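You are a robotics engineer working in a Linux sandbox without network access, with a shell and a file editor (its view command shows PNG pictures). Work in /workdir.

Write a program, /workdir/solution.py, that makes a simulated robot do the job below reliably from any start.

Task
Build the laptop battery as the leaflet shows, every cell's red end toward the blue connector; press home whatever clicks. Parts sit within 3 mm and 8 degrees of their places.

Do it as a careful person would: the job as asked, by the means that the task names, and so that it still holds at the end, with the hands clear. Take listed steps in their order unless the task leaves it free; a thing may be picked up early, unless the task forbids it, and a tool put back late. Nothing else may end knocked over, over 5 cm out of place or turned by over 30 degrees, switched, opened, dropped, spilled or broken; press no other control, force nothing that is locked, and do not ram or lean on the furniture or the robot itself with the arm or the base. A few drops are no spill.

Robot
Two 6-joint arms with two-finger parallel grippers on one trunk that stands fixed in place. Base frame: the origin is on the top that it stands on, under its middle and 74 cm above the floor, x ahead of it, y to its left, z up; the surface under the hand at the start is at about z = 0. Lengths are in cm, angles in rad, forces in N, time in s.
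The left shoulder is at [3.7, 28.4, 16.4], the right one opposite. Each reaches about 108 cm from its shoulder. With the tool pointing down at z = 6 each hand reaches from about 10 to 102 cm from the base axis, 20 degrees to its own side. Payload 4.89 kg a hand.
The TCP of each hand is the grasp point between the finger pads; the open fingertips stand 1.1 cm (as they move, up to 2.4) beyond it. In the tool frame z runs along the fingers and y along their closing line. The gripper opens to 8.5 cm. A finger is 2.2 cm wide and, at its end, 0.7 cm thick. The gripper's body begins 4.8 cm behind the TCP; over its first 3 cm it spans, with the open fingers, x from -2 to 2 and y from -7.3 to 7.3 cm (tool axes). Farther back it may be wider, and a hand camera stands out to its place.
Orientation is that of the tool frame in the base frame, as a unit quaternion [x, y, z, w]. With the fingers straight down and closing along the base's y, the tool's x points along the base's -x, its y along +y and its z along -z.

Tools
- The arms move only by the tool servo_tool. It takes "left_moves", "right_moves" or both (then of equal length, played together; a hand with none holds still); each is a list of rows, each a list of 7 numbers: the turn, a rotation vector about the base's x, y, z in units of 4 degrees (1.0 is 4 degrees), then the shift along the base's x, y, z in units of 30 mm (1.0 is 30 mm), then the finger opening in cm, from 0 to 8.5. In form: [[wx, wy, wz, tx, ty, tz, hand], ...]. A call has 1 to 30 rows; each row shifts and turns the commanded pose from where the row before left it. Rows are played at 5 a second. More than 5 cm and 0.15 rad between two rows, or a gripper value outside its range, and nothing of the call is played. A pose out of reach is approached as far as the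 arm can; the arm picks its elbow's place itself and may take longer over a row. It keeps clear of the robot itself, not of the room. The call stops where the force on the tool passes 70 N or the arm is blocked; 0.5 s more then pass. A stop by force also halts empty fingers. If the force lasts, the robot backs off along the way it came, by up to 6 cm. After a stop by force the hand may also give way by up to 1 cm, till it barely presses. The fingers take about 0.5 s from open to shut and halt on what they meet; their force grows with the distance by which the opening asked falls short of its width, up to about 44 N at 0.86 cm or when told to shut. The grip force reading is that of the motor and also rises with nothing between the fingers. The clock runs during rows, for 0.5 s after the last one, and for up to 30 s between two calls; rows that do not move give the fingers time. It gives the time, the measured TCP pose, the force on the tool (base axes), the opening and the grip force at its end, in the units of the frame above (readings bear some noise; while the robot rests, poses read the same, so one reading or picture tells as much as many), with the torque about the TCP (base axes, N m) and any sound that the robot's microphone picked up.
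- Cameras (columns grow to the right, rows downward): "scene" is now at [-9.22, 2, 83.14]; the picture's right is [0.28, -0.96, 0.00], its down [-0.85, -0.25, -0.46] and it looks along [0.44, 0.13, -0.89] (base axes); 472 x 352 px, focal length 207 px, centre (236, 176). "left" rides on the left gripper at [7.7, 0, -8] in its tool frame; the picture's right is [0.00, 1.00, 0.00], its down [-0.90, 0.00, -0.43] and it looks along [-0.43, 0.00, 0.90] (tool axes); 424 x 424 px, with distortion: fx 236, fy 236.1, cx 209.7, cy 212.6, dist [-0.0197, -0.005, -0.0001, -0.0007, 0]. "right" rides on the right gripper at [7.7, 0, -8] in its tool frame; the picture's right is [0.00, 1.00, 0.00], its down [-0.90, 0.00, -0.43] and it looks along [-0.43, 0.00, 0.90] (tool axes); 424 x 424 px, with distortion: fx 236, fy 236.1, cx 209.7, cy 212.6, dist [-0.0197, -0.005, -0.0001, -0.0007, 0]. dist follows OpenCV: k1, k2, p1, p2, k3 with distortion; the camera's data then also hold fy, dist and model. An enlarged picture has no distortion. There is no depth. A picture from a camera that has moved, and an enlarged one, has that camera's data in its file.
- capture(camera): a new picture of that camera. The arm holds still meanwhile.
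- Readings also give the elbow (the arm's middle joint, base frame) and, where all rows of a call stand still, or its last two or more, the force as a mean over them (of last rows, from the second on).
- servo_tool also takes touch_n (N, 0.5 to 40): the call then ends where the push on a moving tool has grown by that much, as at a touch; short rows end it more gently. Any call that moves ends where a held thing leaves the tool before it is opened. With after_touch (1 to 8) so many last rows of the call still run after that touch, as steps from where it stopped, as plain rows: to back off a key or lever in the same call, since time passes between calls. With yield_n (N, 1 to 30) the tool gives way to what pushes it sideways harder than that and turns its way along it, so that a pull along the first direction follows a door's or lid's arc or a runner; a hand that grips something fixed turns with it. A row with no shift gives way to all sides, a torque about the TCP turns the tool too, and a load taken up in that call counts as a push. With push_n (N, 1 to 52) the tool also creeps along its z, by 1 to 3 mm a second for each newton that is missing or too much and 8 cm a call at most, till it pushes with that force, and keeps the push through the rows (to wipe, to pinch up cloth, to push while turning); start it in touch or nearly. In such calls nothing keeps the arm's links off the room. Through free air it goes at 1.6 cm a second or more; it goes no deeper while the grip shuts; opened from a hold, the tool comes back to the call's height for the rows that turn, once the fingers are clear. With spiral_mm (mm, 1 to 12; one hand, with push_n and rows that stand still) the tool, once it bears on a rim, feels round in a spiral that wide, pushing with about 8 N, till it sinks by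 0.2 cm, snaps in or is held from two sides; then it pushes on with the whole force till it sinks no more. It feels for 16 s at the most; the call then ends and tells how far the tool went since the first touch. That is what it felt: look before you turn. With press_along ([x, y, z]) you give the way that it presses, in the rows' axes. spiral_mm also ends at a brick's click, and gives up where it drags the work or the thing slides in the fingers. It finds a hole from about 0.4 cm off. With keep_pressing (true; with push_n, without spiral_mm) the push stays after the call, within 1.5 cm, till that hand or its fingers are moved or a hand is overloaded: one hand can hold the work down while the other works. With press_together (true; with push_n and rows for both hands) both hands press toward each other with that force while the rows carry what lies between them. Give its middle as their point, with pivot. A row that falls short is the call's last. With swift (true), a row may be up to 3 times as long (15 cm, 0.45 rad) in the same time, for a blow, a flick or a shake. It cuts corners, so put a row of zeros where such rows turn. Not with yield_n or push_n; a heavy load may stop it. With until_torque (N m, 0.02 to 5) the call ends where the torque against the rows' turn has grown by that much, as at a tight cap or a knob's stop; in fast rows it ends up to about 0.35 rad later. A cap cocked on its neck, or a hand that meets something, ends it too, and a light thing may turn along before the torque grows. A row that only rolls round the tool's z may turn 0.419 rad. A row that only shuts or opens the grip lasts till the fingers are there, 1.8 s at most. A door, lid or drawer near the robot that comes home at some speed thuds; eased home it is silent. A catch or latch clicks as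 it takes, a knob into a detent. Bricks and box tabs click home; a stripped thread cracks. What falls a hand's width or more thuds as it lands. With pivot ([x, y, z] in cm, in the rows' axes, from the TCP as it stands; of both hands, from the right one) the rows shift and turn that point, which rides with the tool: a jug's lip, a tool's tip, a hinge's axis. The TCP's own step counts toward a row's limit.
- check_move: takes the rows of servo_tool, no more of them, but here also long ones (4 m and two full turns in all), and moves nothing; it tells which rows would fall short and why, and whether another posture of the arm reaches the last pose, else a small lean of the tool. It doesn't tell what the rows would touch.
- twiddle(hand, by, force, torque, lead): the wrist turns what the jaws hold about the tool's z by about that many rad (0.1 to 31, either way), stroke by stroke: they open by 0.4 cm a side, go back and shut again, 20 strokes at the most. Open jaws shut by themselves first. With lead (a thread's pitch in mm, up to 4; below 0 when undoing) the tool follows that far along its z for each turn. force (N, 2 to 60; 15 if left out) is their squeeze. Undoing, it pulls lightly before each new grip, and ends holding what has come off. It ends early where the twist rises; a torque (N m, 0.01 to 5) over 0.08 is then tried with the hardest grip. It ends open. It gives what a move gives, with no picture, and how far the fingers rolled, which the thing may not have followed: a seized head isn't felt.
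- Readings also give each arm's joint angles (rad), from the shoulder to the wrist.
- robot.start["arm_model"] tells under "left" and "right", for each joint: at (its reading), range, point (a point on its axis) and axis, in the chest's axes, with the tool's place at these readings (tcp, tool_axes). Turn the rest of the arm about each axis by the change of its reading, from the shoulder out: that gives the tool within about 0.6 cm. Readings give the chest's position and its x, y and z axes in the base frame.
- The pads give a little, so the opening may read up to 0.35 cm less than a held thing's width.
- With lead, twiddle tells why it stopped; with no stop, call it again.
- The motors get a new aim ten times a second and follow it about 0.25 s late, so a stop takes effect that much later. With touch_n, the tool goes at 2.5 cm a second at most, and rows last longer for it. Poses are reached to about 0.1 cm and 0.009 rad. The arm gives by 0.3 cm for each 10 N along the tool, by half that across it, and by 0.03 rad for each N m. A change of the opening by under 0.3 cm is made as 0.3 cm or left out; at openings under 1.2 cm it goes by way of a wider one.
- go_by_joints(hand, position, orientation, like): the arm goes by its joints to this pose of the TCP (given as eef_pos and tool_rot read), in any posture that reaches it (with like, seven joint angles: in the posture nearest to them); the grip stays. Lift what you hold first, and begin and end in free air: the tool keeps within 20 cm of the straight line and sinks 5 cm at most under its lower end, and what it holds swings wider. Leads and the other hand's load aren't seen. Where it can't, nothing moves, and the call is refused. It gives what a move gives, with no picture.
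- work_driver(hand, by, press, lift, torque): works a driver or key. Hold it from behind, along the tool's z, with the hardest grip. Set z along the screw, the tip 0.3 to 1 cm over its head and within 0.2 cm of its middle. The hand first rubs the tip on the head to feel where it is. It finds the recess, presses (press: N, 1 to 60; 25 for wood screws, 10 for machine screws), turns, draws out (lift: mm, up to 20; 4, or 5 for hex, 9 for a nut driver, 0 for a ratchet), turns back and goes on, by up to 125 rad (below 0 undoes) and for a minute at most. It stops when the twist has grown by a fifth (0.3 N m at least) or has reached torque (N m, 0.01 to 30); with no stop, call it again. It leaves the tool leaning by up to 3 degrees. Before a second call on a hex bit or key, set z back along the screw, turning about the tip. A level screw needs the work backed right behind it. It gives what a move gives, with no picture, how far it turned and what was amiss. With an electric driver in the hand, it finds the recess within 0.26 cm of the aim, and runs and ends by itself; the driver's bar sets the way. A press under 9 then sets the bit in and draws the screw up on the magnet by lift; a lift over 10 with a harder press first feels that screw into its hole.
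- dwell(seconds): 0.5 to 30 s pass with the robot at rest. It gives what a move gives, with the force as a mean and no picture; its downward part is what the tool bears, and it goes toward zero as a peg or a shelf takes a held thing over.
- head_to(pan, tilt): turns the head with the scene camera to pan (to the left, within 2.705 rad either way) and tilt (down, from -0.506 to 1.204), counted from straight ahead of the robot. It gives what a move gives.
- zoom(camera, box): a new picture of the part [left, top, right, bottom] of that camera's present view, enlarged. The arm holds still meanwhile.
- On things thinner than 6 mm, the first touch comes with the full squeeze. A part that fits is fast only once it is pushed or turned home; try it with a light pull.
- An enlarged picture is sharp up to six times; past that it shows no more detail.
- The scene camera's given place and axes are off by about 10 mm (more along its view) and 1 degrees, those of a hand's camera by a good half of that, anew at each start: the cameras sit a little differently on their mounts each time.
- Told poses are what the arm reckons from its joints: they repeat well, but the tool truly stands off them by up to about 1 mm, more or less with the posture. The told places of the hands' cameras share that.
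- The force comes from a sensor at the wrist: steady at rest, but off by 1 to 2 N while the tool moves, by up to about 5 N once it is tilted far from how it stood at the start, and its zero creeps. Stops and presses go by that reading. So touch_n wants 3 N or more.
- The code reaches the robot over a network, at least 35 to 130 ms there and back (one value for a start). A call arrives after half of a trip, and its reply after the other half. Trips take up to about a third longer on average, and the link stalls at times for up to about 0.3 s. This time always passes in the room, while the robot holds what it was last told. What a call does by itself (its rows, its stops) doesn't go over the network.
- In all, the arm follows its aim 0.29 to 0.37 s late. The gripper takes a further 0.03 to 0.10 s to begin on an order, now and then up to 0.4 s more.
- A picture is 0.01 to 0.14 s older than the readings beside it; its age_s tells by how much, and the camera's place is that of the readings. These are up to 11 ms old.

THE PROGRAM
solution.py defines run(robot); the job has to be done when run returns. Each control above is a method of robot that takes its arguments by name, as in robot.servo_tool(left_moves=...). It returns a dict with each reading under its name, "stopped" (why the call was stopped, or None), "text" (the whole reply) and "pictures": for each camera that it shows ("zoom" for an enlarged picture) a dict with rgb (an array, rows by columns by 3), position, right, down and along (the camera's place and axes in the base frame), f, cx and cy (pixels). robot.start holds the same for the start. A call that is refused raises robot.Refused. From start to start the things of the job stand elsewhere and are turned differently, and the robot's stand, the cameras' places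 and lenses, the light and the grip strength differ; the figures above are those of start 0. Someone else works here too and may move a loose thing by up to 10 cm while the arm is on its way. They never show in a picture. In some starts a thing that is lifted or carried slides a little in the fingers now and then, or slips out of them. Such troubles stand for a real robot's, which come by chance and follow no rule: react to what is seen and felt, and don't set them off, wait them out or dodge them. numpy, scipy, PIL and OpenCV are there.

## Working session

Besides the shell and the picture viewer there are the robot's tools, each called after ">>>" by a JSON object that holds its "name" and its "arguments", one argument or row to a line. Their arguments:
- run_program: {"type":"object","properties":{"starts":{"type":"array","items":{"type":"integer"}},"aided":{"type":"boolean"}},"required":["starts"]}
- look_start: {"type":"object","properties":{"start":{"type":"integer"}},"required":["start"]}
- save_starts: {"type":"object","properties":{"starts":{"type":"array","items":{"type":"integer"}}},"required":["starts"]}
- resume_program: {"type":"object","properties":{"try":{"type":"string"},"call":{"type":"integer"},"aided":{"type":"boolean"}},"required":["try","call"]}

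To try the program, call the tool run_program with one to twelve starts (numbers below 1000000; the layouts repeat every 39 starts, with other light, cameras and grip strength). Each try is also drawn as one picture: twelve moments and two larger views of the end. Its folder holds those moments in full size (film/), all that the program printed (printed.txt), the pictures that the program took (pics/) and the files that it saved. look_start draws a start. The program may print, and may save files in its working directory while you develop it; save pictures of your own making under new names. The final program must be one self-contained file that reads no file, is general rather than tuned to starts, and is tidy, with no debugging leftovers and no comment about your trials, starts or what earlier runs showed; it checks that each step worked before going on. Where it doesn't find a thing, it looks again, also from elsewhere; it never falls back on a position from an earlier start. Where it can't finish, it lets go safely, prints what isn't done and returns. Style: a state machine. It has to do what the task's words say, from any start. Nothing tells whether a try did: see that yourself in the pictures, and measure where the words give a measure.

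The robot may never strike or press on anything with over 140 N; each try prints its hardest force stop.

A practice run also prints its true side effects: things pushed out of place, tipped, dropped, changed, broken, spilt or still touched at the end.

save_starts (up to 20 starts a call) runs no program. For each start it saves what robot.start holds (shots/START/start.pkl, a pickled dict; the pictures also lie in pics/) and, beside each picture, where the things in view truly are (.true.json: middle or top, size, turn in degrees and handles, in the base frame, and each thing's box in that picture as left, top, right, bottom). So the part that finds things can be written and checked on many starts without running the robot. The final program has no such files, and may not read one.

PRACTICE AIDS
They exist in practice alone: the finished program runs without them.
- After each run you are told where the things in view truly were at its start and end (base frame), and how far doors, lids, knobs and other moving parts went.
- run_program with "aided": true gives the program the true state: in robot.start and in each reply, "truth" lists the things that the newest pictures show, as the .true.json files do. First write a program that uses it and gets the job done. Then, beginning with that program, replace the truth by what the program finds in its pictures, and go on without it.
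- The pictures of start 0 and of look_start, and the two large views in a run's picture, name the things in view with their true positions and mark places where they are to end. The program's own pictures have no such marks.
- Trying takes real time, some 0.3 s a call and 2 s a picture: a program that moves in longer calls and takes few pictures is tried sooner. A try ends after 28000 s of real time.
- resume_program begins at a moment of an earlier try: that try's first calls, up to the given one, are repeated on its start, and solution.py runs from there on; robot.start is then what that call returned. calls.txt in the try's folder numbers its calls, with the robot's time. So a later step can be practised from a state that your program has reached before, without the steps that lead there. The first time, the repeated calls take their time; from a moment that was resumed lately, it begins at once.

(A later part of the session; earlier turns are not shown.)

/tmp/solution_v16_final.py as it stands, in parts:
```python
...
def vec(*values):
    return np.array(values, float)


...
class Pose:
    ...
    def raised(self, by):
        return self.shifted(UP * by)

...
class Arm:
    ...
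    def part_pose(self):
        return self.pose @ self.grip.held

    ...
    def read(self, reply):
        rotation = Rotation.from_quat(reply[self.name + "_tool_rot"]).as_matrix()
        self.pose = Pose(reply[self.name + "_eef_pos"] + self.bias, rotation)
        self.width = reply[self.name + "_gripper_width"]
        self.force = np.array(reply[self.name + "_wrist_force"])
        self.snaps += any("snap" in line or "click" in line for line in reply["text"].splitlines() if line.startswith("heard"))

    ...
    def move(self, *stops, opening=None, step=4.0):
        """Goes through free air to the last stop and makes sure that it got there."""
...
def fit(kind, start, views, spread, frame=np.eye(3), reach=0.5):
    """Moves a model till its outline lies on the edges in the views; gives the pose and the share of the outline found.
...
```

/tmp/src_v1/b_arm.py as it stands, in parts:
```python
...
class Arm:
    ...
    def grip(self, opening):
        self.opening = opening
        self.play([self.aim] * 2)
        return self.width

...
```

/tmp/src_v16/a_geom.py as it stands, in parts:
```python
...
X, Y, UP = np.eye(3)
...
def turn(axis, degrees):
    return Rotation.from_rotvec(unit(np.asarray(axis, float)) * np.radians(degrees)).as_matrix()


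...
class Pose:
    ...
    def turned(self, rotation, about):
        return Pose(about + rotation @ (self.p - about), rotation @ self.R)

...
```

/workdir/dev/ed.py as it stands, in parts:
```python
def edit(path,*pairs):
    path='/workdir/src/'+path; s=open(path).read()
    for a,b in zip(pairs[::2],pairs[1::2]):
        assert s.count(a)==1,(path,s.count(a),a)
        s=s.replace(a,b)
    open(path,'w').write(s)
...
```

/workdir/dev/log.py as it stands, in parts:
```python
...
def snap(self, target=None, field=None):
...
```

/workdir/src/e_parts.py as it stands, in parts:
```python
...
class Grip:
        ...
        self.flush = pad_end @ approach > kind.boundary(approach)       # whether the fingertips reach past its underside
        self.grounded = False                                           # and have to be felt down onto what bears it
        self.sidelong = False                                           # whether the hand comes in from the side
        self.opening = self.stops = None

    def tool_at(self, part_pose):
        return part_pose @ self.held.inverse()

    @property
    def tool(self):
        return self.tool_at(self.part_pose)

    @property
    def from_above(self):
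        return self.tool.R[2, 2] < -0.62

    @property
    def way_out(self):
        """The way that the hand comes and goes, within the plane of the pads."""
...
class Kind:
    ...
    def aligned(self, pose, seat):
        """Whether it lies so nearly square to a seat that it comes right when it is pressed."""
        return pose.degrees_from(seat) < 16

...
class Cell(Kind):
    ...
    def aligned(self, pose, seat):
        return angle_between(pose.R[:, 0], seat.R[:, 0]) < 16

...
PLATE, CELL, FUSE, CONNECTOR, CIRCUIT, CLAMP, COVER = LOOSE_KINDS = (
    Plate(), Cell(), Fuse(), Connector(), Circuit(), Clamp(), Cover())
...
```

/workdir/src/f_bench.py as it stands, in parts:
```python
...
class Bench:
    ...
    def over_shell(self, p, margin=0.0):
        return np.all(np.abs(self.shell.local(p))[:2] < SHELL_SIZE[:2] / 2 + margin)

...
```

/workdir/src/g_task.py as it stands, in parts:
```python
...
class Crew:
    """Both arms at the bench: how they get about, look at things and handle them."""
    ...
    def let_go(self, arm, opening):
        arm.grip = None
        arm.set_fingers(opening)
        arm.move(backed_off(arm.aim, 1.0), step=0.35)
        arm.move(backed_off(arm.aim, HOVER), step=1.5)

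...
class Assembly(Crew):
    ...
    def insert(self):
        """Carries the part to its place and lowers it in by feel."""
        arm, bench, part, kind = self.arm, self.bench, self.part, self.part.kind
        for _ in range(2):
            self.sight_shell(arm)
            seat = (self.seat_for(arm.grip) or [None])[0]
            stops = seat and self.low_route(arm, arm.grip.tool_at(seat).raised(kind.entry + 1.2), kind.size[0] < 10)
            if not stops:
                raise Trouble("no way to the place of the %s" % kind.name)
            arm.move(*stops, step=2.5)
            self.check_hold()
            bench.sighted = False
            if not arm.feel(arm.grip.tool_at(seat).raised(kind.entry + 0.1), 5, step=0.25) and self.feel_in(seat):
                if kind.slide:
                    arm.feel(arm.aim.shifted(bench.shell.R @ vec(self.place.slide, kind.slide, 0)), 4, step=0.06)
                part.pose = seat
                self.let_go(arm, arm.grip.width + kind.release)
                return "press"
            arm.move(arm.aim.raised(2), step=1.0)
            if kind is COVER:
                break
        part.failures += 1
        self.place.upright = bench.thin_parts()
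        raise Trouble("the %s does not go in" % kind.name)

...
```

```bash
cd /workdir && for r in 050_start180 059_start258 059_start259 063_start285 070_start69; do echo == $r; grep "FINAL 1[345]" runs/$r/trace.txt; awk '/cell clamp \[/{f=1} /upper shell \[/{f=0} f' runs/$r/trace.txt | grep "HOLD\|in shell\|slipped\|examine" | cut -c1-170; done; grep -n "def fit" -A48 src/c_vision.py
```

```text
== 050_start180
   FINAL 13 cell clamp [-0.03  0.05 -0.03] 2.0 0
   FINAL 14 cell clamp [ 0.01  0.05 -0.03] 0.0 0
   FINAL 15 cell clamp [-0.05  0.05 -0.03] 0.0 0
[examine] t=774 call=567 thermal fuse [10.88 -1.59]
   HOLD rmal fuse truth-expected (tool axes) [-0.06 -0.09  0.05] tilt 4; taken [-0.01  0.02 -0.  ]
   feel (10,) touch left [-0.03  0.03  0.63] F [-0.2 -0.2  1.8] w 0.68  in shell [-0.04 -0.03  0.14]
[examine] t=828 call=607 connector [10.88  0.64]
[examine] t=873 call=640 connector [10.88  0.64]
   HOLD connector truth-expected (tool axes) [-0.05  0.07  0.12] tilt 0; taken [-0.08  0.2   0.  ]
   feel (10,) touch left [ 0.03 -0.01  1.04] F [-0.7 -0.1  1.6] w 2.4  in shell [0.01 0.02 0.54]
   feel (10,) touch left [-0.01  0.06  0.68] F [ 0.3 -0.2  2.5] w 2.4  in shell [-0.06 -0.09  0.18]
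[examine] t=953 call=700 protection board [-0.89  2.37]
[examine] t=971 call=716 protection board [-0.89  2.37]
[examine] t=1047 call=763 protection board [-0.89  2.37]
   HOLD ion board truth-expected (tool axes) [-0.06 -0.02 -0.05] tilt 1; taken [-0.09 -0.03 -0.01]
[examine] t=1095 call=796 protection board [-0.89  2.37]
   HOLD ion board truth-expected (tool axes) [-0.02 -0.1   0.06] tilt 2; taken [ 0.02 -0.02  0.01]
   feel (4,) free left [-0.04  0.   -0.01] F [-0.5  0.   1. ] w 0.32  in shell [-0.   -0.02  0.24]
[examine] t=1161 call=847 cell clamp [-5.78 -0.25]
   HOLD ell clamp truth-expected (tool axes) [-0.09 -0.04  0.04] tilt 1; taken [ 0.   -0.04  0.03]
   feel (8,) touch left [0.08 0.08 0.88] F [1.1 0.7 3.1] w 1.6  in shell [-0.07  0.08  0.46]
   feel (8,) touch left [0.06 0.1  0.9 ] F [0.7 0.8 2.6] w 1.6  in shell [-0.09 -0.03  0.48]
   feel (8,) touch left [0.08 0.06 0.86] F [1.3 0.4 2.3] w 1.6  in shell [-0.06  0.18  0.44]
   feel (8,) touch left [0.08 0.03 0.87] F [1.3 0.5 2.6] w 1.6  in shell [-0.12  0.06  0.45]
   feel (8,) touch left [0.1  0.11 0.9 ] F [0.8 0.6 2.6] w 1.6  in shell [-0.02  0.11  0.48]
   feel (8,) touch left [0.1  0.12 0.9 ] F [0.4 0.6 3.1] w 1.6  in shell [-0.2   0.01  0.48]
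   feel (8,) touch left [0.13 0.04 0.82] F [0.5 0.8 2.6] w 1.6  in shell [-0.14  0.2   0.4 ]
   feel (8,) touch left [0.02 0.04 0.93] F [ 0.6 -0.7  2.3] w 1.6  in shell [ 0.06 -0.08  0.51]
   feel (8,) touch left [ 0.03 -0.    0.9 ] F [1.1 0.4 1.5] w 1.6  in shell [0.08 0.13 0.48]
   feel (8,) touch left [ 0.09 -0.    0.88] F [ 1.  -0.8  2.3] w 1.6  in shell [0.01 0.09 0.46]
   feel (8,) touch left [0.1  0.06 0.91] F [1.5 0.5 2.8] w 1.6  in shell [-0.08  0.08  0.49]
   feel (8,) touch left [0.12 0.13 0.92] F [0.7 0.8 3.1] w 1.6  in shell [-0.12 -0.06  0.5 ]
   feel (8,) touch left [0.11 0.11 0.84] F [0.8 1.  2.7] w 1.6  in shell [-0.09  0.27  0.42]
   feel (8,) touch left [0.02 0.02 0.93] F [ 0.3 -0.8  2.3] w 1.6  in shell [-0.02 -0.07  0.51]
   feel (8,) touch left [0.06 0.12 0.91] F [0.4 0.4 2.8] w 1.6  in shell [-0.11 -0.03  0.49]
   feel (8,) touch left [0.06 0.02 0.88] F [-0.1 -1.   2.2] w 1.6  in shell [-0.01  0.14  0.46]
   feel (8,) touch left [0.05 0.12 0.87] F [1.1 0.2 2.7] w 1.6  in shell [-0.12  0.15  0.45]
   feel (8,) touch left [ 0.09 -0.03  0.87] F [ 0.7 -1.8  2.2] w 1.6  in shell [-0.06  0.08  0.45]
   feel (8,) touch left [-0.    0.06  0.76] F [-0.1  0.5  0.6] w 1.6  in shell [-0.16 -0.01  0.34]
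   feel (8,) touch left [-0.01  0.03  0.45] F [0.7 0.8 1.4] w 1.6  in shell [0.07 0.01 0.03]
[examine] t=1357 call=992 cell clamp [ 1.08 -0.25]
   HOLD ell clamp truth-expected (tool axes) [-0.08  0.04 -0.  ] tilt 0; taken [0.   0.03 0.01]
   feel (8,) touch left [ 0.01 -0.02  0.53] F [-0.2  0.5  1.8] w 1.6  in shell [0.01 0.01 0.11]
[examine] t=1409 call=1034 cell clamp [ 7.95 -0.25]
   HOLD ell clamp truth-expected (tool axes) [-0.05  0.04  0.03] tilt 1; taken [-0.03  0.01 -0.  ]
   feel (8,) touch left [0.05 0.   0.56] F [0.1 0.3 2.4] w 1.6  in shell [0.   0.04 0.14]
== 059_start258
   FINAL 13 cell clamp [-0.03  0.05 -0.03] -7.0 0
   FINAL 14 cell clamp [ 0.01 -0.05 -0.03] 0.0 0
   FINAL 15 cell clamp [ 0.05 -0.05 -0.03] 0.0 0
[examine] t=800 call=558 thermal fuse [10.88 -1.59]
   HOLD rmal fuse truth-expected (tool axes) [ 0.05  0.06 -0.05] tilt 2; taken [-0.01  0.02 -0.01]
   feel (5,) free left [-0.04 -0.   -0.04] F [0.1 0.4 0.4] w 0.72  in shell [-0.01 -0.04  0.96] turn [0.32 0.   0.12]
   feel (10,) touch left [-0.02  0.08  0.58] F [0.3 0.3 1.9] w 0.67  in shell [-0.09 -0.02  0.08] turn [0.32 0.   0.12]
[examine] t=854 call=595 connector [10.88  0.64]
[examine] t=897 call=626 connector [10.88  0.64]
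   HOLD connector truth-expected (tool axes) [0.01 0.02 0.05] tilt 1; taken [-0.04  0.01 -0.01]
   feel (5,) free left [ 0.04 -0.09 -0.02] F [-0.1  0.3  0. ] w 2.41  in shell [0.1  0.02 1.18] turn [-0.16  0.32  0.12]
   feel (10,) touch left [-0.01 -0.    0.64] F [0.1 0.8 1.2] w 2.41  in shell [ 0.01 -0.03  0.14] turn [-0.16  0.32  0.12]
[examine] t=975 call=684 protection board [-0.89  2.37]
   HOLD ion board truth-expected (tool axes) [0.02 0.03 0.01] tilt 1; taken [ 0.   -0.04 -0.02]
   feel (5,) free left [-0.02 -0.03 -0.01] F [0.  0.2 0. ] w 0.32  in shell [ 0.04 -0.03  1.29] turn [-0.08  0.08  0.38]
   feel (4,) touch left [-0.01 -0.    0.49] F [0.  0.5 1.1] w 0.32  in shell [ 0.01 -0.02  0.69] turn [-0.08  0.08  0.38]
   feel (4,) touch left [-0.   -0.    0.51] F [0.3 0.3 0.4] w 0.32  in shell [ 0.01 -0.1   0.71] turn [-0.08  0.08 -0.1 ]
   feel (4,) free left [ 0.04 -0.   -0.06] F [-0.2  0.2  0. ] w 0.32  in shell [0.01 0.12 0.14] turn [-0.08  0.08 -0.1 ]
[examine] t=1044 call=735 cell clamp [-5.78 -0.25]
[examine] t=1048 call=741 cell clamp [-5.78 -0.25]
   HOLD ell clamp truth-expected (tool axes) [-0.04 -0.02  0.21] tilt 0; taken [-0.    0.01 -0.  ]
   feel (5,) free left [ 0.05 -0.05 -0.01] F [-0.2  0.4  0.9] w 1.59  in shell [0.05 0.05 0.79] turn [-0.11 -0.11  0.23]
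   feel (8,) touch left [ 0.04 -0.03  0.81] F [0.  0.8 1.5] w 1.59  in shell [0.03 0.04 0.39] turn [-0.11 -0.11  0.23]
   feel (8,) touch left [-0.04  0.02  0.99] F [-0.1  0.6  0.6] w 1.59  in shell [-0.02 -0.14  0.57] turn [-0.11  0.23 -0.12]
   feel (8,) touch left [-0.04  0.01  0.78] F [-1.   0.3  0.6] w 1.59  in shell [-0.01  0.04  0.36] turn [-0.11  0.23 -0.12]
   feel (8,) touch left [ 0.02 -0.05  0.82] F [-0.5 -0.2  1.3] w 1.59  in shell [-0.06  0.03  0.4 ] turn [ 0.46 -0.23 -0.12]
   feel (8,) touch left [0.04 0.08 0.8 ] F [0.1 0.7 1.4] w 1.59  in shell [0.01 0.05 0.38] turn [-0.11 -0.23  0.34]
   feel (8,) touch left [ 0.08 -0.01  0.81] F [ 0.  -0.2  0.9] w 1.59  in shell [-0.08 -0.03  0.39] turn [-0.23  0.34 -0.12]
   feel (8,) touch left [-0.05 -0.06  0.81] F [-0.8  0.1  1.1] w 1.59  in shell [-0.05  0.05  0.39] turn [ 0.34 -0.23 -0.12]
   feel (8,) touch left [0.01 0.01 0.8 ] F [-0.1  0.6  1. ] w 1.59  in shell [ 0.09 -0.08  0.38] turn [-0.34 -0.11 -0.12]
   feel (8,) touch left [0.02 0.02 1.01] F [-0.1  0.3  0.5] w 1.59  in shell [0.06 0.1  0.59] turn [0.11 0.23 0.23]
   feel (8,) touch left [-0.03  0.04  1.01] F [0.  0.7 0.5] w 1.59  in shell [-0.05 -0.02  0.59] turn [ 0.12 -0.34  0.06]
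insert: the part slipped out of the fingers
[examine] t=1153 call=819 cell clamp [-5.78 -0.25]
[examine] t=1182 call=844 cell clamp [ 1.08 -0.25]
   HOLD ell clamp truth-expected (tool axes) [ 0.03 -0.07 -0.08] tilt 2; taken [-0.01  0.   -0.02]
   feel (5,) free left [0.03 0.03 0.05] F [ 0.   0.2 -0.1] w 1.59  in shell [-0.04  0.03  0.85] turn [ 0.23  0.   -0.  ]
   feel (8,) touch left [0.02 0.03 0.55] F [-0.5  0.2  1.7] w 1.59  in shell [-0.04  0.02  0.13] turn [ 0.11  0.   -0.  ]
[examine] t=1241 call=888 cell clamp [ 7.95 -0.25]
insert: the part slipped out of the fingers
[examine] t=1272 call=913 cell clamp [ 7.95 -0.25]
pick: the part slipped out of the fingers
[examine] t=1298 call=936 cell clamp [ 7.95 -0.25]
   HOLD ell clamp truth-expected (tool axes) [ 0.04 -0.01  0.02] tilt 0; taken [ 0.01 -0.01 -0.02]
   feel (5,) free left [-0.03 -0.01  0.02] F [ 1.  -1.3 -0.2] w 1.59  in shell [ 0.01 -0.03  0.82] turn [-0.11 -0.23  0.24]
   feel (8,) touch left [ 0.02 -0.03  0.61] F [ 0.9 -1.   2.1] w 1.59  in shell [0.03 0.02 0.19] turn [-0.11 -0.23  0.24]
== 059_start259
   FINAL 13 cell clamp [-0.02  0.05 -0.03] 0.0 0
   FINAL 14 cell clamp [ 0.01  0.05 -0.03] -4.0 0
   FINAL 15 cell clamp [ 0.05  0.05 -0.03] 0.0 0
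[examine] t=1009 call=815 cell clamp [-5.78 -0.25]
   HOLD ell clamp truth-expected (tool axes) [ 0.03 -0.05  0.09] tilt 2; taken [ 0.02 -0.02  0.04]
   feel (5,) free left [-0.05 -0.06  0.08] F [-1.   0.2 -0.5] w 1.6  in shell [ 0.07 -0.06  0.88] turn [-0.23  0.23  0.39]
   feel (8,) touch left [-0.01  0.02  0.51] F [-1.1 -0.3  0.9] w 1.6  in shell [-0.   -0.02  0.09] turn [-0.34  0.23  0.39]
[examine] t=1060 call=857 cell clamp [ 1.08 -0.25]
   HOLD ell clamp truth-expected (tool axes) [-0.03  0.01  0.05] tilt 1; taken [-0.02  0.   -0.02]
   feel (5,) free left [0.02 0.05 0.07] F [-1.2  0.2 -0.3] w 1.6  in shell [-0.05  0.04  0.87] turn [-0.11 -0.46 -0.11]
   feel (8,) touch left [-0.06  0.08  0.95] F [-1.1  0.2  0.5] w 0.0  in shell [-0.08 -0.04  0.53] turn [-0.11 -0.46 -0.11]
insert: the part slipped out of the fingers
[examine] t=1098 call=892 cell clamp [ 1.08 -0.25]
[examine] t=1123 call=917 cell clamp [ 7.95 -0.25]
   HOLD ell clamp truth-expected (tool axes) [0.   0.03 0.11] tilt 2; taken [ 0.01  0.02 -0.01]
   feel (5,) free left [-0.07  0.03  0.07] F [-0.8  0.3 -0.3] w 1.6  in shell [-0.04 -0.07  0.87] turn [0.23 0.   0.08]
   feel (8,) touch left [ 0.05 -0.02  0.55] F [-1.4  0.1  0.9] w 1.6  in shell [0.01 0.05 0.13] turn [0.23 0.   0.08]
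== 063_start285
   FINAL 13 cell clamp [-0.02 -0.05 -0.03] 0.0 0
   FINAL 15 cell clamp [ 0.05  0.05 -0.03] 3.0 0
[examine] t=601 call=493 cell [ 5.97 -1.35]
   HOLD cell truth-expected (tool axes) [ 0.01  0.12 -0.03] tilt 153; taken [-0.04 -0.    0.05]
   feel (5,) free left [ 0.08 -0.14 -0.05] F [ 0.7  0.7 -1.2] w 1.79  in shell [0.14 0.08 2.15] turn [0.   0.16 0.07]
   feel (4,) free left [ 0.01 -0.06 -0.03] F [ 0.8  0.2 -1. ] w 1.79  in shell [0.06 0.01 1.12] turn [0.   0.16 0.07]
[examine] t=679 call=554 thermal fuse [10.88 -1.59]
[examine] t=713 call=579 thermal fuse [10.88 -1.59]
   HOLD rmal fuse truth-expected (tool axes) [ 0.02 -0.13 -0.02] tilt 5; taken [ 0.02  0.   -0.03]
   feel (5,) free left [-0.07 -0.09  0.01] F [-0.9 -1.2  0.4] w 0.7  in shell [ 0.09 -0.08  1.01] turn [ 0.08  0.08 -0.  ]
   feel (10,) touch left [0.05 0.04 0.61] F [-0.3 -0.8  2.1] w 0.7  in shell [-0.04  0.04  0.11] turn [ 0.08  0.08 -0.  ]
[examine] t=761 call=617 connector [10.88  0.64]
[examine] t=804 call=653 connector [10.88  0.64]
   HOLD connector truth-expected (tool axes) [-0.01  0.02  0.02] tilt 0; taken [-0.    0.05  0.04]
   feel (5,) free left [-0.05 -0.04  0.01] F [-0.8 -0.3  1.1] w 2.42  in shell [ 0.04 -0.04  1.21] turn [ 0.16 -0.16 -0.2 ]
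   feel (10,) touch left [-0.04 -0.01  0.91] F [-0.6  0.5  1.5] w 2.42  in shell [ 0.01 -0.03  0.41] turn [ 0.16 -0.16 -0.2 ]
   feel (10,) touch left [0.01 0.04 0.58] F [-0.9  0.   2.5] w 2.42  in shell [-0.04 -0.09  0.09] turn [0.16 0.32 0.37]
[examine] t=873 call=711 protection board [-0.89  2.37]
   HOLD ion board truth-expected (tool axes) [-0.01 -0.12 -0.06] tilt 2; taken [ 0.01 -0.05 -0.04]
   feel (5,) free left [-0. -0.  0.] F [-1.3 -0.5  0.2] w 0.31  in shell [ 0.  -0.   1.3] turn [ 0.    0.   -0.07]
   feel (4,) free left [-0.02 -0.04 -0.05] F [-0.9 -0.1  0.7] w 0.31  in shell [ 0.04 -0.02  0.2 ] turn [ 0.    0.   -0.07]
[examine] t=923 call=754 cell clamp [-5.78 -0.25]
   HOLD ell clamp truth-expected (tool axes) [-0.06  0.08 -0.09] tilt 1; taken [-0.01  0.01 -0.02]
   feel (5,) free left [-0.05 -0.02 -0.08] F [-0.1 -0.2  0.2] w 1.6  in shell [ 0.03 -0.04  0.72] turn [-0.23 -0.34  0.15]
   feel (8,) touch left [ 0.04 -0.01  0.53] F [-1.6 -1.4  3.9] w 1.6  in shell [0.02 0.05 0.11] turn [-0.23 -0.34  0.15]
[examine] t=970 call=793 cell clamp [ 1.08 -0.25]
   HOLD ell clamp truth-expected (tool axes) [-0.    0.03  0.04] tilt 2; taken [-0.03  0.02  0.  ]
   feel (5,) free left [-0.   -0.01 -0.  ] F [ 0.3 -0.4  0.3] w 1.6  in shell [0.   0.01 0.8 ] turn [ 0.11 -0.46 -0.41]
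   feel (8,) touch left [ 0.06 -0.01  0.55] F [-1.5 -0.8  1. ] w 1.6  in shell [0.01 0.07 0.13] turn [-0.   -0.46 -0.41]
[examine] t=1019 call=835 cell clamp [ 7.95 -0.25]
   HOLD ell clamp truth-expected (tool axes) [-0.12  0.04  0.24] tilt 0; taken [-0.03  0.04  0.01]
   feel (5,) free left [-0.05 -0.06  0.01] F [-0.5 -0.5  0. ] w 1.6  in shell [ 0.05 -0.04  0.81] turn [ 0.11 -0.23  0.05]
   feel (8,) touch left [0.04 0.07 0.72] F [-1.3  0.   1.2] w 1.6  in shell [-0.08  0.04  0.3 ] turn [ 0.11 -0.23  0.05]
   feel (8,) touch left [-0.05  0.04  0.94] F [-1.2 -0.5  0.5] w 1.6  in shell [-0.04 -0.16  0.53] turn [ 0.    0.34 -0.07]
   feel (8,) touch left [ 0.01 -0.02  0.72] F [-0.7 -0.8  0.9] w 1.6  in shell [0.01 0.1  0.3 ] turn [ 0.11 -0.23 -0.07]
   feel (8,) touch left [-0.03 -0.02  0.95] F [-1.1 -0.1  0.7] w 1.6  in shell [-0.08 -0.03  0.53] turn [ 0.11 -0.23 -0.07]
   feel (8,) touch left [0.02 0.02 0.74] F [-0.4 -0.5  1.1] w 1.6  in shell [0.08 0.01 0.33] turn [-0.46  0.23 -0.07]
   feel (8,) touch left [-0.01  0.02  0.97] F [-0.7  0.3  0.9] w 1.6  in shell [-0.11 -0.12  0.56] turn [ 0.    0.34 -0.07]
   feel (8,) touch left [ 0.03 -0.06  0.96] F [-0.8  0.3  1.3] w 1.6  in shell [-0.04  0.12  0.54] turn [ 0.11 -0.23 -0.07]
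insert: the part slipped out of the fingers
[examine] t=1088 call=895 cell clamp [ 7.95 -0.25]
== 070_start69
   FINAL 13 cell clamp [-0.03 -0.05 -0.03] 2.0 0
   FINAL 14 cell clamp [ 0.01 -0.05 -0.03] 0.0 0
   FINAL 15 cell clamp [ 0.05 -0.05 -0.03] 0.0 0
[examine] t=373 call=325 cell [-7.75  0.85]
[examine] t=406 call=347 cell [-7.75  0.85]
insert: the part slipped out of the fingers
[examine] t=435 call=368 cell [-7.75  0.85]
   TILT 1 0 -> 10 off 0.19 y -90.0 examine cell call 373 tool [ 9.92  6.12 11.66] F [-0.3  0.1 -1. ] 
[examine] t=456 call=386 cell [-0.89  0.85]
   HOLD cell truth-expected (tool axes) [-0.01  0.07 -0.04] tilt 1; taken [0.02 0.02 0.05]
   feel (5,) free left [ 0.06 -0.08  0.07] F [-0.5 -0.9 -1.3] w 1.79  in shell [0.09 0.07 2.27] turn [-0.26 -0.15 -0.03]
   feel (4,) free left [-0.03 -0.02  0.  ] F [-0.3 -0.2 -1.3] w 1.79  in shell [ 0.02 -0.02  0.3 ] turn [-0.19 -0.24  0.04]
[examine] t=506 call=422 cell [5.97 0.85]
   HOLD cell truth-expected (tool axes) [-0.13  0.03  0.  ] tilt 45; taken [-0.04  0.01  0.02]
   feel (5,) free left [-0.06  0.01 -0.06] F [-0.1 -0.4 -1.8] w 1.79  in shell [-0.01 -0.07  2.14] turn [-0.    0.32 -0.4 ]
   feel (4,) free left [ 0.02 -0.02 -0.  ] F [-0.5  0.4 -0.3] w 1.79  in shell [0.02 0.01 0.5 ] turn [-0.    0.32 -0.4 ]
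[examine] t=565 call=463 cell [-7.75 -1.35]
   HOLD cell truth-expected (tool axes) [-0.11  0.01 -0.17] tilt 4; taken [-0.03 -0.01  0.03]
   feel (5,) free left [-0.01 -0.05  0.01] F [ 0.2 -0.1 -0.7] w 1.79  in shell [ 0.06 -0.01  2.21] turn [-0.24 -0.08  0.09]
   feel (4,) free left [ 0.   -0.05 -0.  ] F [-0.5  0.3 -0.6] w 1.79  in shell [0.06 0.   1.05] turn [-0.24 -0.08  0.09]
[examine] t=608 call=496 cell [-0.89 -1.35]
   HOLD cell truth-expected (tool axes) [ 0.55 -0.08  0.7 ] tilt 138; taken [-0.01 -0.01 -0.88]
   feel (5,) touch left [-0.02 -0.01  1.06] F [-0.7 -0.6 -0.7] w 1.79  in shell [ 0.07 -0.02  3.22] turn [-2.93  0.01 -0.09]
[examine] t=684 call=546 cell [-0.89 -1.35]
   TILT 1 8 -> 0 off -0.02 y -90.0 examine cell call 553 tool [ 9.88  6.3  11.62] F [-0.8  0.6 -1. ] 
   HOLD cell truth-expected (tool axes) [-0.11  0.02  0.09] tilt 0; taken [-0.05  0.03  0.03]
   feel (5,) free left [ 0.    0.02 -0.  ] F [ 0.   0.8 -0.7] w 1.79  in shell [-0.02  0.01  2.2 ] turn [ 0.   -0.16  0.15]
   feel (4,) free left [ 0.02  0.02 -0.  ] F [-0.1 -0.1 -1.2] w 1.79  in shell [-0.02  0.03  1.1 ] turn [ 0.   -0.16  0.15]
[examine] t=742 call=586 cell [ 5.97 -1.35]
   HOLD cell truth-expected (tool axes) [0.   0.03 0.  ] tilt 136; taken [ 0.04  0.02 -0.04]
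   feel (5,) free left [0.03 0.09 0.05] F [ 0.4  0.8 -0.8] w 1.79  in shell [-0.08  0.03  2.25] turn [-0.24 -0.08  0.07]
   feel (4,) free left [ 0.04 -0.03  0.03] F [-0.1  0.5 -0.4] w 1.79  in shell [0.04 0.04 1.13] turn [-0.24 -0.08  0.07]
[examine] t=807 call=636 thermal fuse [10.88 -1.59]
[examine] t=815 call=645 thermal fuse [10.88 -1.59]
[examine] t=854 call=672 thermal fuse [10.88 -1.59]
   HOLD rmal fuse truth-expected (tool axes) [ 0.06  0.   -0.02] tilt 2; taken [ 0.02  0.01 -0.02]
   feel (5,) free left [-0.01  0.05  0.01] F [-0.5 -0.3  0.4] w 0.72  in shell [-0.05 -0.02  1.01] turn [-0.    0.16  0.12]
   feel (10,) touch left [-0.04  0.03  0.51] F [-0.7 -1.4 -0.6] w 0.68  in shell [-0.02 -0.05  0.01] turn [-0.08  0.24  0.12]
[examine] t=898 call=707 connector [10.88  0.64]
[examine] t=940 call=741 connector [10.88  0.64]
[examine] t=973 call=767 connector [10.88  0.64]
   HOLD connector truth-expected (tool axes) [ 0.06 -0.03  0.  ] tilt 0; taken [ 0.   -0.05 -0.02]
   feel (5,) free left [0.09 0.06 0.06] F [-0.4 -0.4 -0.2] w 2.39  in shell [-0.07  0.09  1.26] turn [0.16 0.   0.32]
   feel (10,) touch left [ 0.   -0.    0.96] F [-0.3 -0.1  1.3] w 2.39  in shell [-0.01  0.    0.46] turn [0.16 0.   0.32]
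   feel (10,) touch left [0.05 0.02 0.66] F [-0.6 -0.3  1.4] w 2.39  in shell [-0.03 -0.04  0.16] turn [ 0.16  0.   -0.17]
[examine] t=1041 call=821 protection board [-0.89  2.37]
   HOLD ion board truth-expected (tool axes) [ 0.    0.01 -0.  ] tilt 3; taken [-0.02  0.01 -0.04]
   feel (5,) free left [-0.06 -0.05 -0.05] F [-0.7 -0.4  0.1] w 0.34  in shell [ 0.03 -0.06  1.25] turn [ 0.41  0.08 -0.07]
   feel (4,) free left [ 0.02 -0.03 -0.02] F [-1.  -0.5  0.2] w 0.34  in shell [0.01 0.02 0.23] turn [ 0.41  0.08 -0.07]
[examine] t=1098 call=870 cell clamp [-5.78 -0.25]
[examine] t=1102 call=876 cell clamp [-5.78 -0.25]
   HOLD ell clamp truth-expected (tool axes) [-0.   -0.11  0.23] tilt 0; taken [-0.02 -0.03  0.02]
   feel (5,) free left [ 0.07  0.04 -0.04] F [-0.4 -0.7 -0.3] w 1.6  in shell [-0.05  0.05  0.76] turn [ 0.23  0.34 -0.16]
   feel (8,) touch left [ 0.08 -0.01  0.78] F [-0.5 -0.9  1. ] w 1.6  in shell [-0.    0.06  0.36] turn [ 0.23  0.34 -0.16]
   feel (8,) touch left [0.07 0.06 0.78] F [ 0.1 -0.9  0.4] w 1.6  in shell [-0.05 -0.02  0.36] turn [-0.23 -0.23 -0.16]
   feel (8,) touch left [-0.01  0.04  0.78] F [-0.8 -0.4  0.9] w 1.6  in shell [-0.05  0.06  0.36] turn [ 0.23  0.34 -0.16]
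   feel (8,) touch left [ 0.05 -0.03  0.79] F [-0.7 -0.9  0.7] w 1.6  in shell [-0.05  0.05  0.37] turn [-0.34 -0.23  0.42]
   feel (8,) touch left [ 0.06 -0.01  0.77] F [-0.5 -0.4  1.1] w 1.6  in shell [0.09 0.06 0.35] turn [ 0.23 -0.11 -0.16]
   feel (8,) touch left [-0.05  0.01  0.98] F [0.  0.  0.4] w 1.6  in shell [-0.09 -0.16  0.56] turn [-0.34  0.34 -0.16]
   feel (8,) touch left [0.05 0.02 0.96] F [-0.5 -0.9  0.9] w 1.6  in shell [-0.13  0.14  0.54] turn [ 0.34 -0.23 -0.16]
   feel (8,) touch left [0.08 0.01 0.77] F [ 0.7 -0.8  1.3] w 1.6  in shell [ 0.07 -0.01  0.35] turn [ 0.23 -0.23  0.3 ]
   feel (8,) touch left [0.03 0.02 0.77] F [-0.6 -0.8  1. ] w 1.6  in shell [0.08 0.1  0.35] turn [-0.34  0.34 -0.16]
   feel (8,) touch left [0.01 0.01 0.77] F [-0.3 -0.6  0.7] w 1.6  in shell [-0.02  0.01  0.35] turn [ 0.23 -0.23 -0.09]
   feel (8,) touch left [0.03 0.06 0.78] F [-0.1 -0.8  0.7] w 1.6  in shell [-0.05  0.02  0.36] turn [-0.34  0.23  0.12]
   feel (8,) touch left [ 0.12 -0.04  0.75] F [ 2.6 -0.1  0.8] w 1.6  in shell [ 0.02 -0.05  0.33] turn [ 0.34 -0.34  0.07]
   feel (8,) touch left [-0.02  0.05  0.76] F [-0.8 -1.1  0.6] w 1.6  in shell [-0.04  0.15  0.34] turn [-0.23  0.23  0.07]
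   feel (8,) touch left [-0.03  0.02  0.96] F [ 0.  -0.4 -0.1] w 1.6  in shell [-0.03 -0.12  0.54] turn [ 0.23 -0.23  0.02]
   feel (8,) touch left [0.07 0.03 0.75] F [ 0.2 -1.1  0.9] w 1.6  in shell [-0.04 -0.02  0.33] turn [ 0.23 -0.12 -0.22]
   feel (8,) touch left [0.05 0.03 0.76] F [-0.4 -0.7  0.7] w 1.6  in shell [-0.02  0.13  0.34] turn [-0.23  0.23  0.02]
   feel (8,) touch left [0.01 0.02 0.74] F [ 0.  -0.9  0.9] w 1.6  in shell [-0.02  0.1   0.32] turn [-0.23 -0.11 -0.1 ]
   feel (8,) touch left [ 0.01 -0.06  0.75] F [ 0.  -0.8  1.3] w 1.6  in shell [-0.04  0.01  0.33] turn [ 0.23 -0.11  0.02]
   feel (8,) touch left [-0.02 -0.01  0.9 ] F [ 0.4 -3.4  0. ] w 1.6  in shell [-0.09 -0.02  0.48] turn [ 0.11 -0.12  0.47]
   feel (8,) touch left [0.03 0.04 0.73] F [-0.3 -1.3  0.8] w 1.6  in shell [0.05 0.01 0.31] turn [-0.12  0.46 -0.32]
   feel (8,) touch left [-0.01  0.01  0.74] F [-0.1 -1.3  0.6] w 1.6  in shell [ 0.08 -0.01  0.32] turn [-0.12 -0.11  0.01]
   feel (8,) touch left [ 0.06 -0.02  0.95] F [-0.2 -0.6  0.3] w 1.6  in shell [-0.16  0.06  0.53] turn [-0.11 -0.11 -0.04]
   feel (8,) touch left [-0.    0.02  0.74] F [-0.1 -0.3  1. ] w 1.6  in shell [ 0.14 -0.    0.32] turn [ 0.46  0.   -0.04]
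   HOLD ell clamp truth-expected (tool axes) [-0.06 -0.11  0.21] tilt 0; taken [-0.01 -0.01  0.02]
   feel (5,) free left [-0.03 -0.1  -0.05] F [-0.3 -0.8 -0.1] w 1.6  in shell [ 0.1  -0.03  0.75] turn [-0.23  0.11  0.1 ]
   feel (8,) touch left [0.01 0.05 0.73] F [ 0.1 -0.6  0.9] w 1.6  in shell [-0.05  0.01  0.31] turn [-0.23  0.11  0.1 ]
   feel (8,) touch left [ 0.04 -0.01  0.75] F [ 0.7 -0.8  1.4] w 1.6  in shell [ 0.01 -0.04  0.33] turn [-0.11 -0.11  0.1 ]
   feel (8,) touch left [-0.05  0.01  0.72] F [-0.3 -0.5  0.5] w 1.6  in shell [-0.02  0.04  0.3 ] turn [ 0.11 -0.    0.1 ]
   feel (8,) touch left [0.02 0.05 0.73] F [ 0.  -0.5  0.6] w 1.6  in shell [-0.15  0.03  0.31] turn [ 0.11 -0.11  0.1 ]
   feel (8,) touch left [-0.03 -0.05  0.93] F [-0.2 -0.3  0.3] w 1.6  in shell [ 0.13 -0.03  0.51] turn [ 0.11 -0.   -0.36]
   feel (8,) touch left [0.05 0.05 0.73] F [ 0.5 -1.   1.1] w 1.6  in shell [-0.15 -0.04  0.31] turn [ 0.11 -0.    0.1 ]
   feel (8,) touch left [-0.03 -0.04  0.73] F [-0.4 -0.9  1.1] w 1.6  in shell [-0.04  0.07  0.31] turn [-0.46 -0.11  0.1 ]
   feel (8,) touch left [0.02 0.04 0.89] F [ 1.8  0.2 -0.6] w 1.6  in shell [ 0.04 -0.06  0.47] turn [ 0.11 -0.11  0.1 ]
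   feel (8,) touch left [0.03 0.06 0.92] F [ 0.3 -0.7  1. ] w 1.6  in shell [0.03 0.11 0.5 ] turn [ 0.    0.34 -0.36]
   feel (8,) touch left [-0.03 -0.01  0.7 ] F [-0.2  0.   1.3] w 1.6  in shell [ 0.   -0.03  0.28] turn [0.11 0.   0.04]
[examine] t=1368 call=1084 cell clamp [ 1.08 -0.25]
[examine] t=1386 call=1101 cell clamp [ 1.08 -0.25]
   HOLD ell clamp truth-expected (tool axes) [-0.07 -0.13  0.07] tilt 1; taken [ 0.01 -0.06 -0.01]
   feel (5,) free left [-0.05  0.03  0.03] F [-0.1 -0.5  0.1] w 1.6  in shell [-0.01 -0.06  0.83] turn [-0.34  0.34 -0.28]
   feel (8,) touch left [-0.01  0.03  0.64] F [-0.2 -0.5  1. ] w 1.6  in shell [-0.01 -0.02  0.22] turn [-0.34  0.34 -0.28]
[examine] t=1442 call=1145 cell clamp [ 7.95 -0.25]
   HOLD ell clamp truth-expected (tool axes) [ 0.01 -0.08  0.02] tilt 1; taken [-0.03 -0.04 -0.02]
   feel (5,) free left [-0.1   0.   -0.03] F [-0.7 -0.9  0.2] w 1.6  in shell [-0.01 -0.09  0.77] turn [ 0.11 -0.34  0.26]
   feel (8,) touch left [0.03 0.02 0.51] F [-0.1 -0.4  1. ] w 1.6  in shell [-0.03  0.04  0.09] turn [ 0.11 -0.34  0.26]
156:def fit(kind, start, views, spread, frame=np.eye(3), reach=0.5):
157-    """Moves a model till its outline lies on the edges in the views; gives the pose and the share of the outline found.
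158-
159-    spread tells how far the pose may be from start: in cm along, and in degrees about, the axes of frame.
160-    """
161-    spread = np.concatenate([spread[:3], np.radians(spread[3:])])
162-    delta, support = np.zeros(6), 0.0
163-
164-    def moved(d):
165-        return Pose(start.p + frame @ d[:3], Rotation.from_rotvec(frame @ d[3:]).as_matrix() @ start.R)
166-
167-    for span in (reach, reach, reach / 2, max(reach / 4, 0.08), 0.07):
168-        pose = moved(delta)
169-        matches = [(view, *view.edges(points, pose, tint, sign, span))
170-                   for view in views for points, tint, sign in kind.outlines(view, pose)]
171-        matches = [m for m in matches if len(m[1])]
172-        if not matches:
173-            return start, 0.0
174-        found = np.concatenate([m[4] for m in matches])
175-        grain = np.concatenate([np.full(len(m[1]), np.hypot(0.012, 0.5 / m[0].scale(pose.p))) for m in matches])
176-
177-        def misses(d):
178-            at = moved(d)
179-            return np.concatenate([((view.project(at(spots)) - edge) * normals).sum(axis=1) / view.scale(pose.p)
180-                                   for view, spots, normals, edge, _ in matches])
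181-
182-        for _ in range(4):
183-            miss = misses(delta)
184-            slopes = np.column_stack([(misses(delta + 1e-4 * e) - miss) / 1e-4 for e in np.eye(6)])
185-            weight = found / (1 + (miss / np.maximum(span / 3, grain)) ** 2) / (8 * grain ** 2)
186-            normal = slopes.T @ (slopes * weight[:, None]) + np.diag(spread ** -2.0)
187-            delta = delta - np.linalg.solve(normal, slopes.T @ (weight * miss) + delta / spread ** 2)
188-        support = np.sum(found * np.exp(-(misses(delta) / (0.03 + 2 * grain)) ** 2)) / max(len(found), 12)
189-    return moved(delta), support
190-
191-
192-def outline_merit(view, plane, outline):
193-    """How well a line of points in the x, y plane of a pose runs along edges in a view, give or take a little shift."""
194-    shifts = np.array(list(product(np.arange(-10, 11) * 0.015, repeat=2)))
195-    channels, total = cv2.split(np.log(view.rgb + 0.03)), 0
196-    for a, b in zip(outline, outline[1:]):
197-        spots = np.linspace(a, b, round(np.linalg.norm(b - a) / 0.02))[1:-1] + shifts[:, None]
198-        step = 0.025 * unit(vec(b[1] - a[1], a[0] - b[0]))
199-        inner, outer = (view.project(plane.p + (spots + side * step) @ plane.R[:, :2].T) for side in (1, -1))
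200-        contrast = np.linalg.norm([view.sample(channel, inner) - view.sample(channel, outer) for channel in channels], axis=0)
201-        total = total + np.sqrt(contrast).sum(axis=1)
202-    return total.max()
203-
204-
```

```bash
cd /workdir && python3 - <<'E'
exec(open('dev/ed.py').read())
edit('g_task.py','''                self.let_go(arm, arm.grip.width + kind.release)
                return "press"
''','''                self.let_go(arm, arm.grip.width + kind.release)
                return "examine" if kind is CLAMP and not self.lies_square(seat) else "press"
''','''    @property
    def snapped(self):
''','''    def lies_square(self, seat):
        """Whether the part that was just let go shows square in its seat."""
        kind = self.part.kind
        pose, support = fit(kind, seat.raised(0.12), [self.arm.snap(seat.p, kind.field)], vec(0.1, 0.1, 0.05, 1, 1, 10))
        return support > 0.4 and kind.aligned(pose, seat)

    @property
    def snapped(self):
''')
E
grep -n "def aligned" -A6 src/e_parts.py; grep -n "def place_of" -A14 src/f_bench.py; sed -n 1,60p dev/log.py
```

```text
112:    def aligned(self, pose, seat):
113-        """Whether it lies so nearly square to a seat that it comes right when it is pressed."""
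114-        return pose.degrees_from(seat) < 16
115-
116-    # seeing it
117-
118-    def outlines(self, view, pose):
--
325:    def aligned(self, pose, seat):
326-        return angle_between(pose.R[:, 0], seat.R[:, 0]) < 16
327-
328-    def outlines(self, view, pose):
329-        def tube(*xs):
330-            return np.vstack([ring((x, 0, 0), 0.89, Y, UP) for x in xs])
331-        return [(tube(-3.25, 3.16), "cell", 1), (tube(2.2, 3.16), "red", 1)]
--
558:    def aligned(self, pose, seat):
559-        """Its round peg does not turn it square."""
560-        return super().aligned(pose, seat) and abs(bearing(pose.R[:, 0] @ seat.R)) < 4
561-
562-    def outlines(self, view, pose):
563-        facing = unit(pose.local(view.camera.p))[2]
564-        hole = [(ring((0, 0, 0.2 * np.sign(facing)), 0.16, X, Y, 12), "bright", -1)] if abs(facing) > 0.4 else []
74:    def place_of(self, part):
75-        """The open place that a part has got into, and its seat there; or (None, None)."""
76-        for place in self.places:
77-            if place.kind is part.kind and not place.filled:
78-                for seat in self.seats(place):
79-                    off = np.abs(seat.local(part.pose.p))
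80-                    if np.all(off < (0.5, 0.35, part.kind.caught + 0.15)) and part.kind.aligned(part.pose, seat):
81-                        return place, seat
82-        return None, None
83-
84-    def thin_parts(self):
85-        """The places in which a part stands on edge by now."""
86-        return [place for place in self.places if place.filled and isinstance(place.kind, Slab)]
87-
88-    # what the arms keep clear of


# ======== dev logging
import pickle, time
np.set_printoptions(precision=2, suppress=True, linewidth=220)
LOG = []; TAG = ['']; TRUTH = [[]]; NOW = [0]
_snap = Arm.snap
def snap(self, target=None, field=None):
    robot = self.robot; orig = robot.zoom; got = {}
    class P:
        def __getattr__(s, k): return getattr(robot, k)
        def zoom(s, **kw): got['r'] = orig(**kw); return got['r']
    self.robot = P()
    try: v = _snap(self, target, field)
    finally: self.robot = robot
    r = got['r']; TRUTH[0] = r.get('truth', []); pic = dict(r['pictures']['zoom'])
    v.index = len(LOG)
    LOG.append(dict(tag=TAG[0], arm=self.name, pic=pic, tool=(self.pose.p, self.pose.R), width=self.width, truth=TRUTH[0], target=target, bias=self.bias, offset=self.offset,
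                    mount=(self.mount.p, self.mount.R), white=self.white))
    return v
Arm.snap = snap
def save(**kw): pickle.dump(dict(log=LOG, **kw), open('log.pkl', 'wb'))
```

```bash
cd /workdir && sed -i 's/seat.raised(0.12), \[self.arm.snap(seat.p, kind.field)\], vec(0.1, 0.1, 0.05, 1, 1, 10))/seat.raised(0.15), [self.arm.snap(seat.p, kind.field)], vec(0.1, 0.1, 0.1, 1, 1, 10))/' src/g_task.py && cat > /tmp/x_twist.py <<'E'

TW=[0]
_let_go=Crew.let_go
def let_go(self,arm,opening):
    if self.part.kind is CLAMP and self.bench.over_shell(arm.pose.p) :
        TW[0]+=1
        if TW[0]==1+int(abs(self.bench.board.p[0])*1e5)%3:
            a=(7,-7,10,-10,14,-14)[int(abs(self.bench.board.p[1])*1e5)%6]
            print('   TWIST',a)
            arm.move(arm.aim.turned(turn(UP,a),arm.part_pose.p))
    _let_go(self,arm,opening)
Crew.let_go=let_go
_ls=Crew.lies_square
def lies_square(self,seat):
    r=_ls(self,seat); print('   SQUARE',r); return r
Crew.lies_square=lies_square
E
./build.sh /tmp/x_twist.py; grep -n "def turned" -A4 src/a_geom.py
```

```text
unused globals []
attrs never used []
lines 2701 longest 145
82:    def turned(self, rotation, about):
83-        return Pose(about + rotation @ (self.p - about), rotation @ self.R)
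84-
85-    def degrees_from(self, other):
86-        return np.degrees(np.linalg.norm(rotvec(self.R @ other.R.T)))
```

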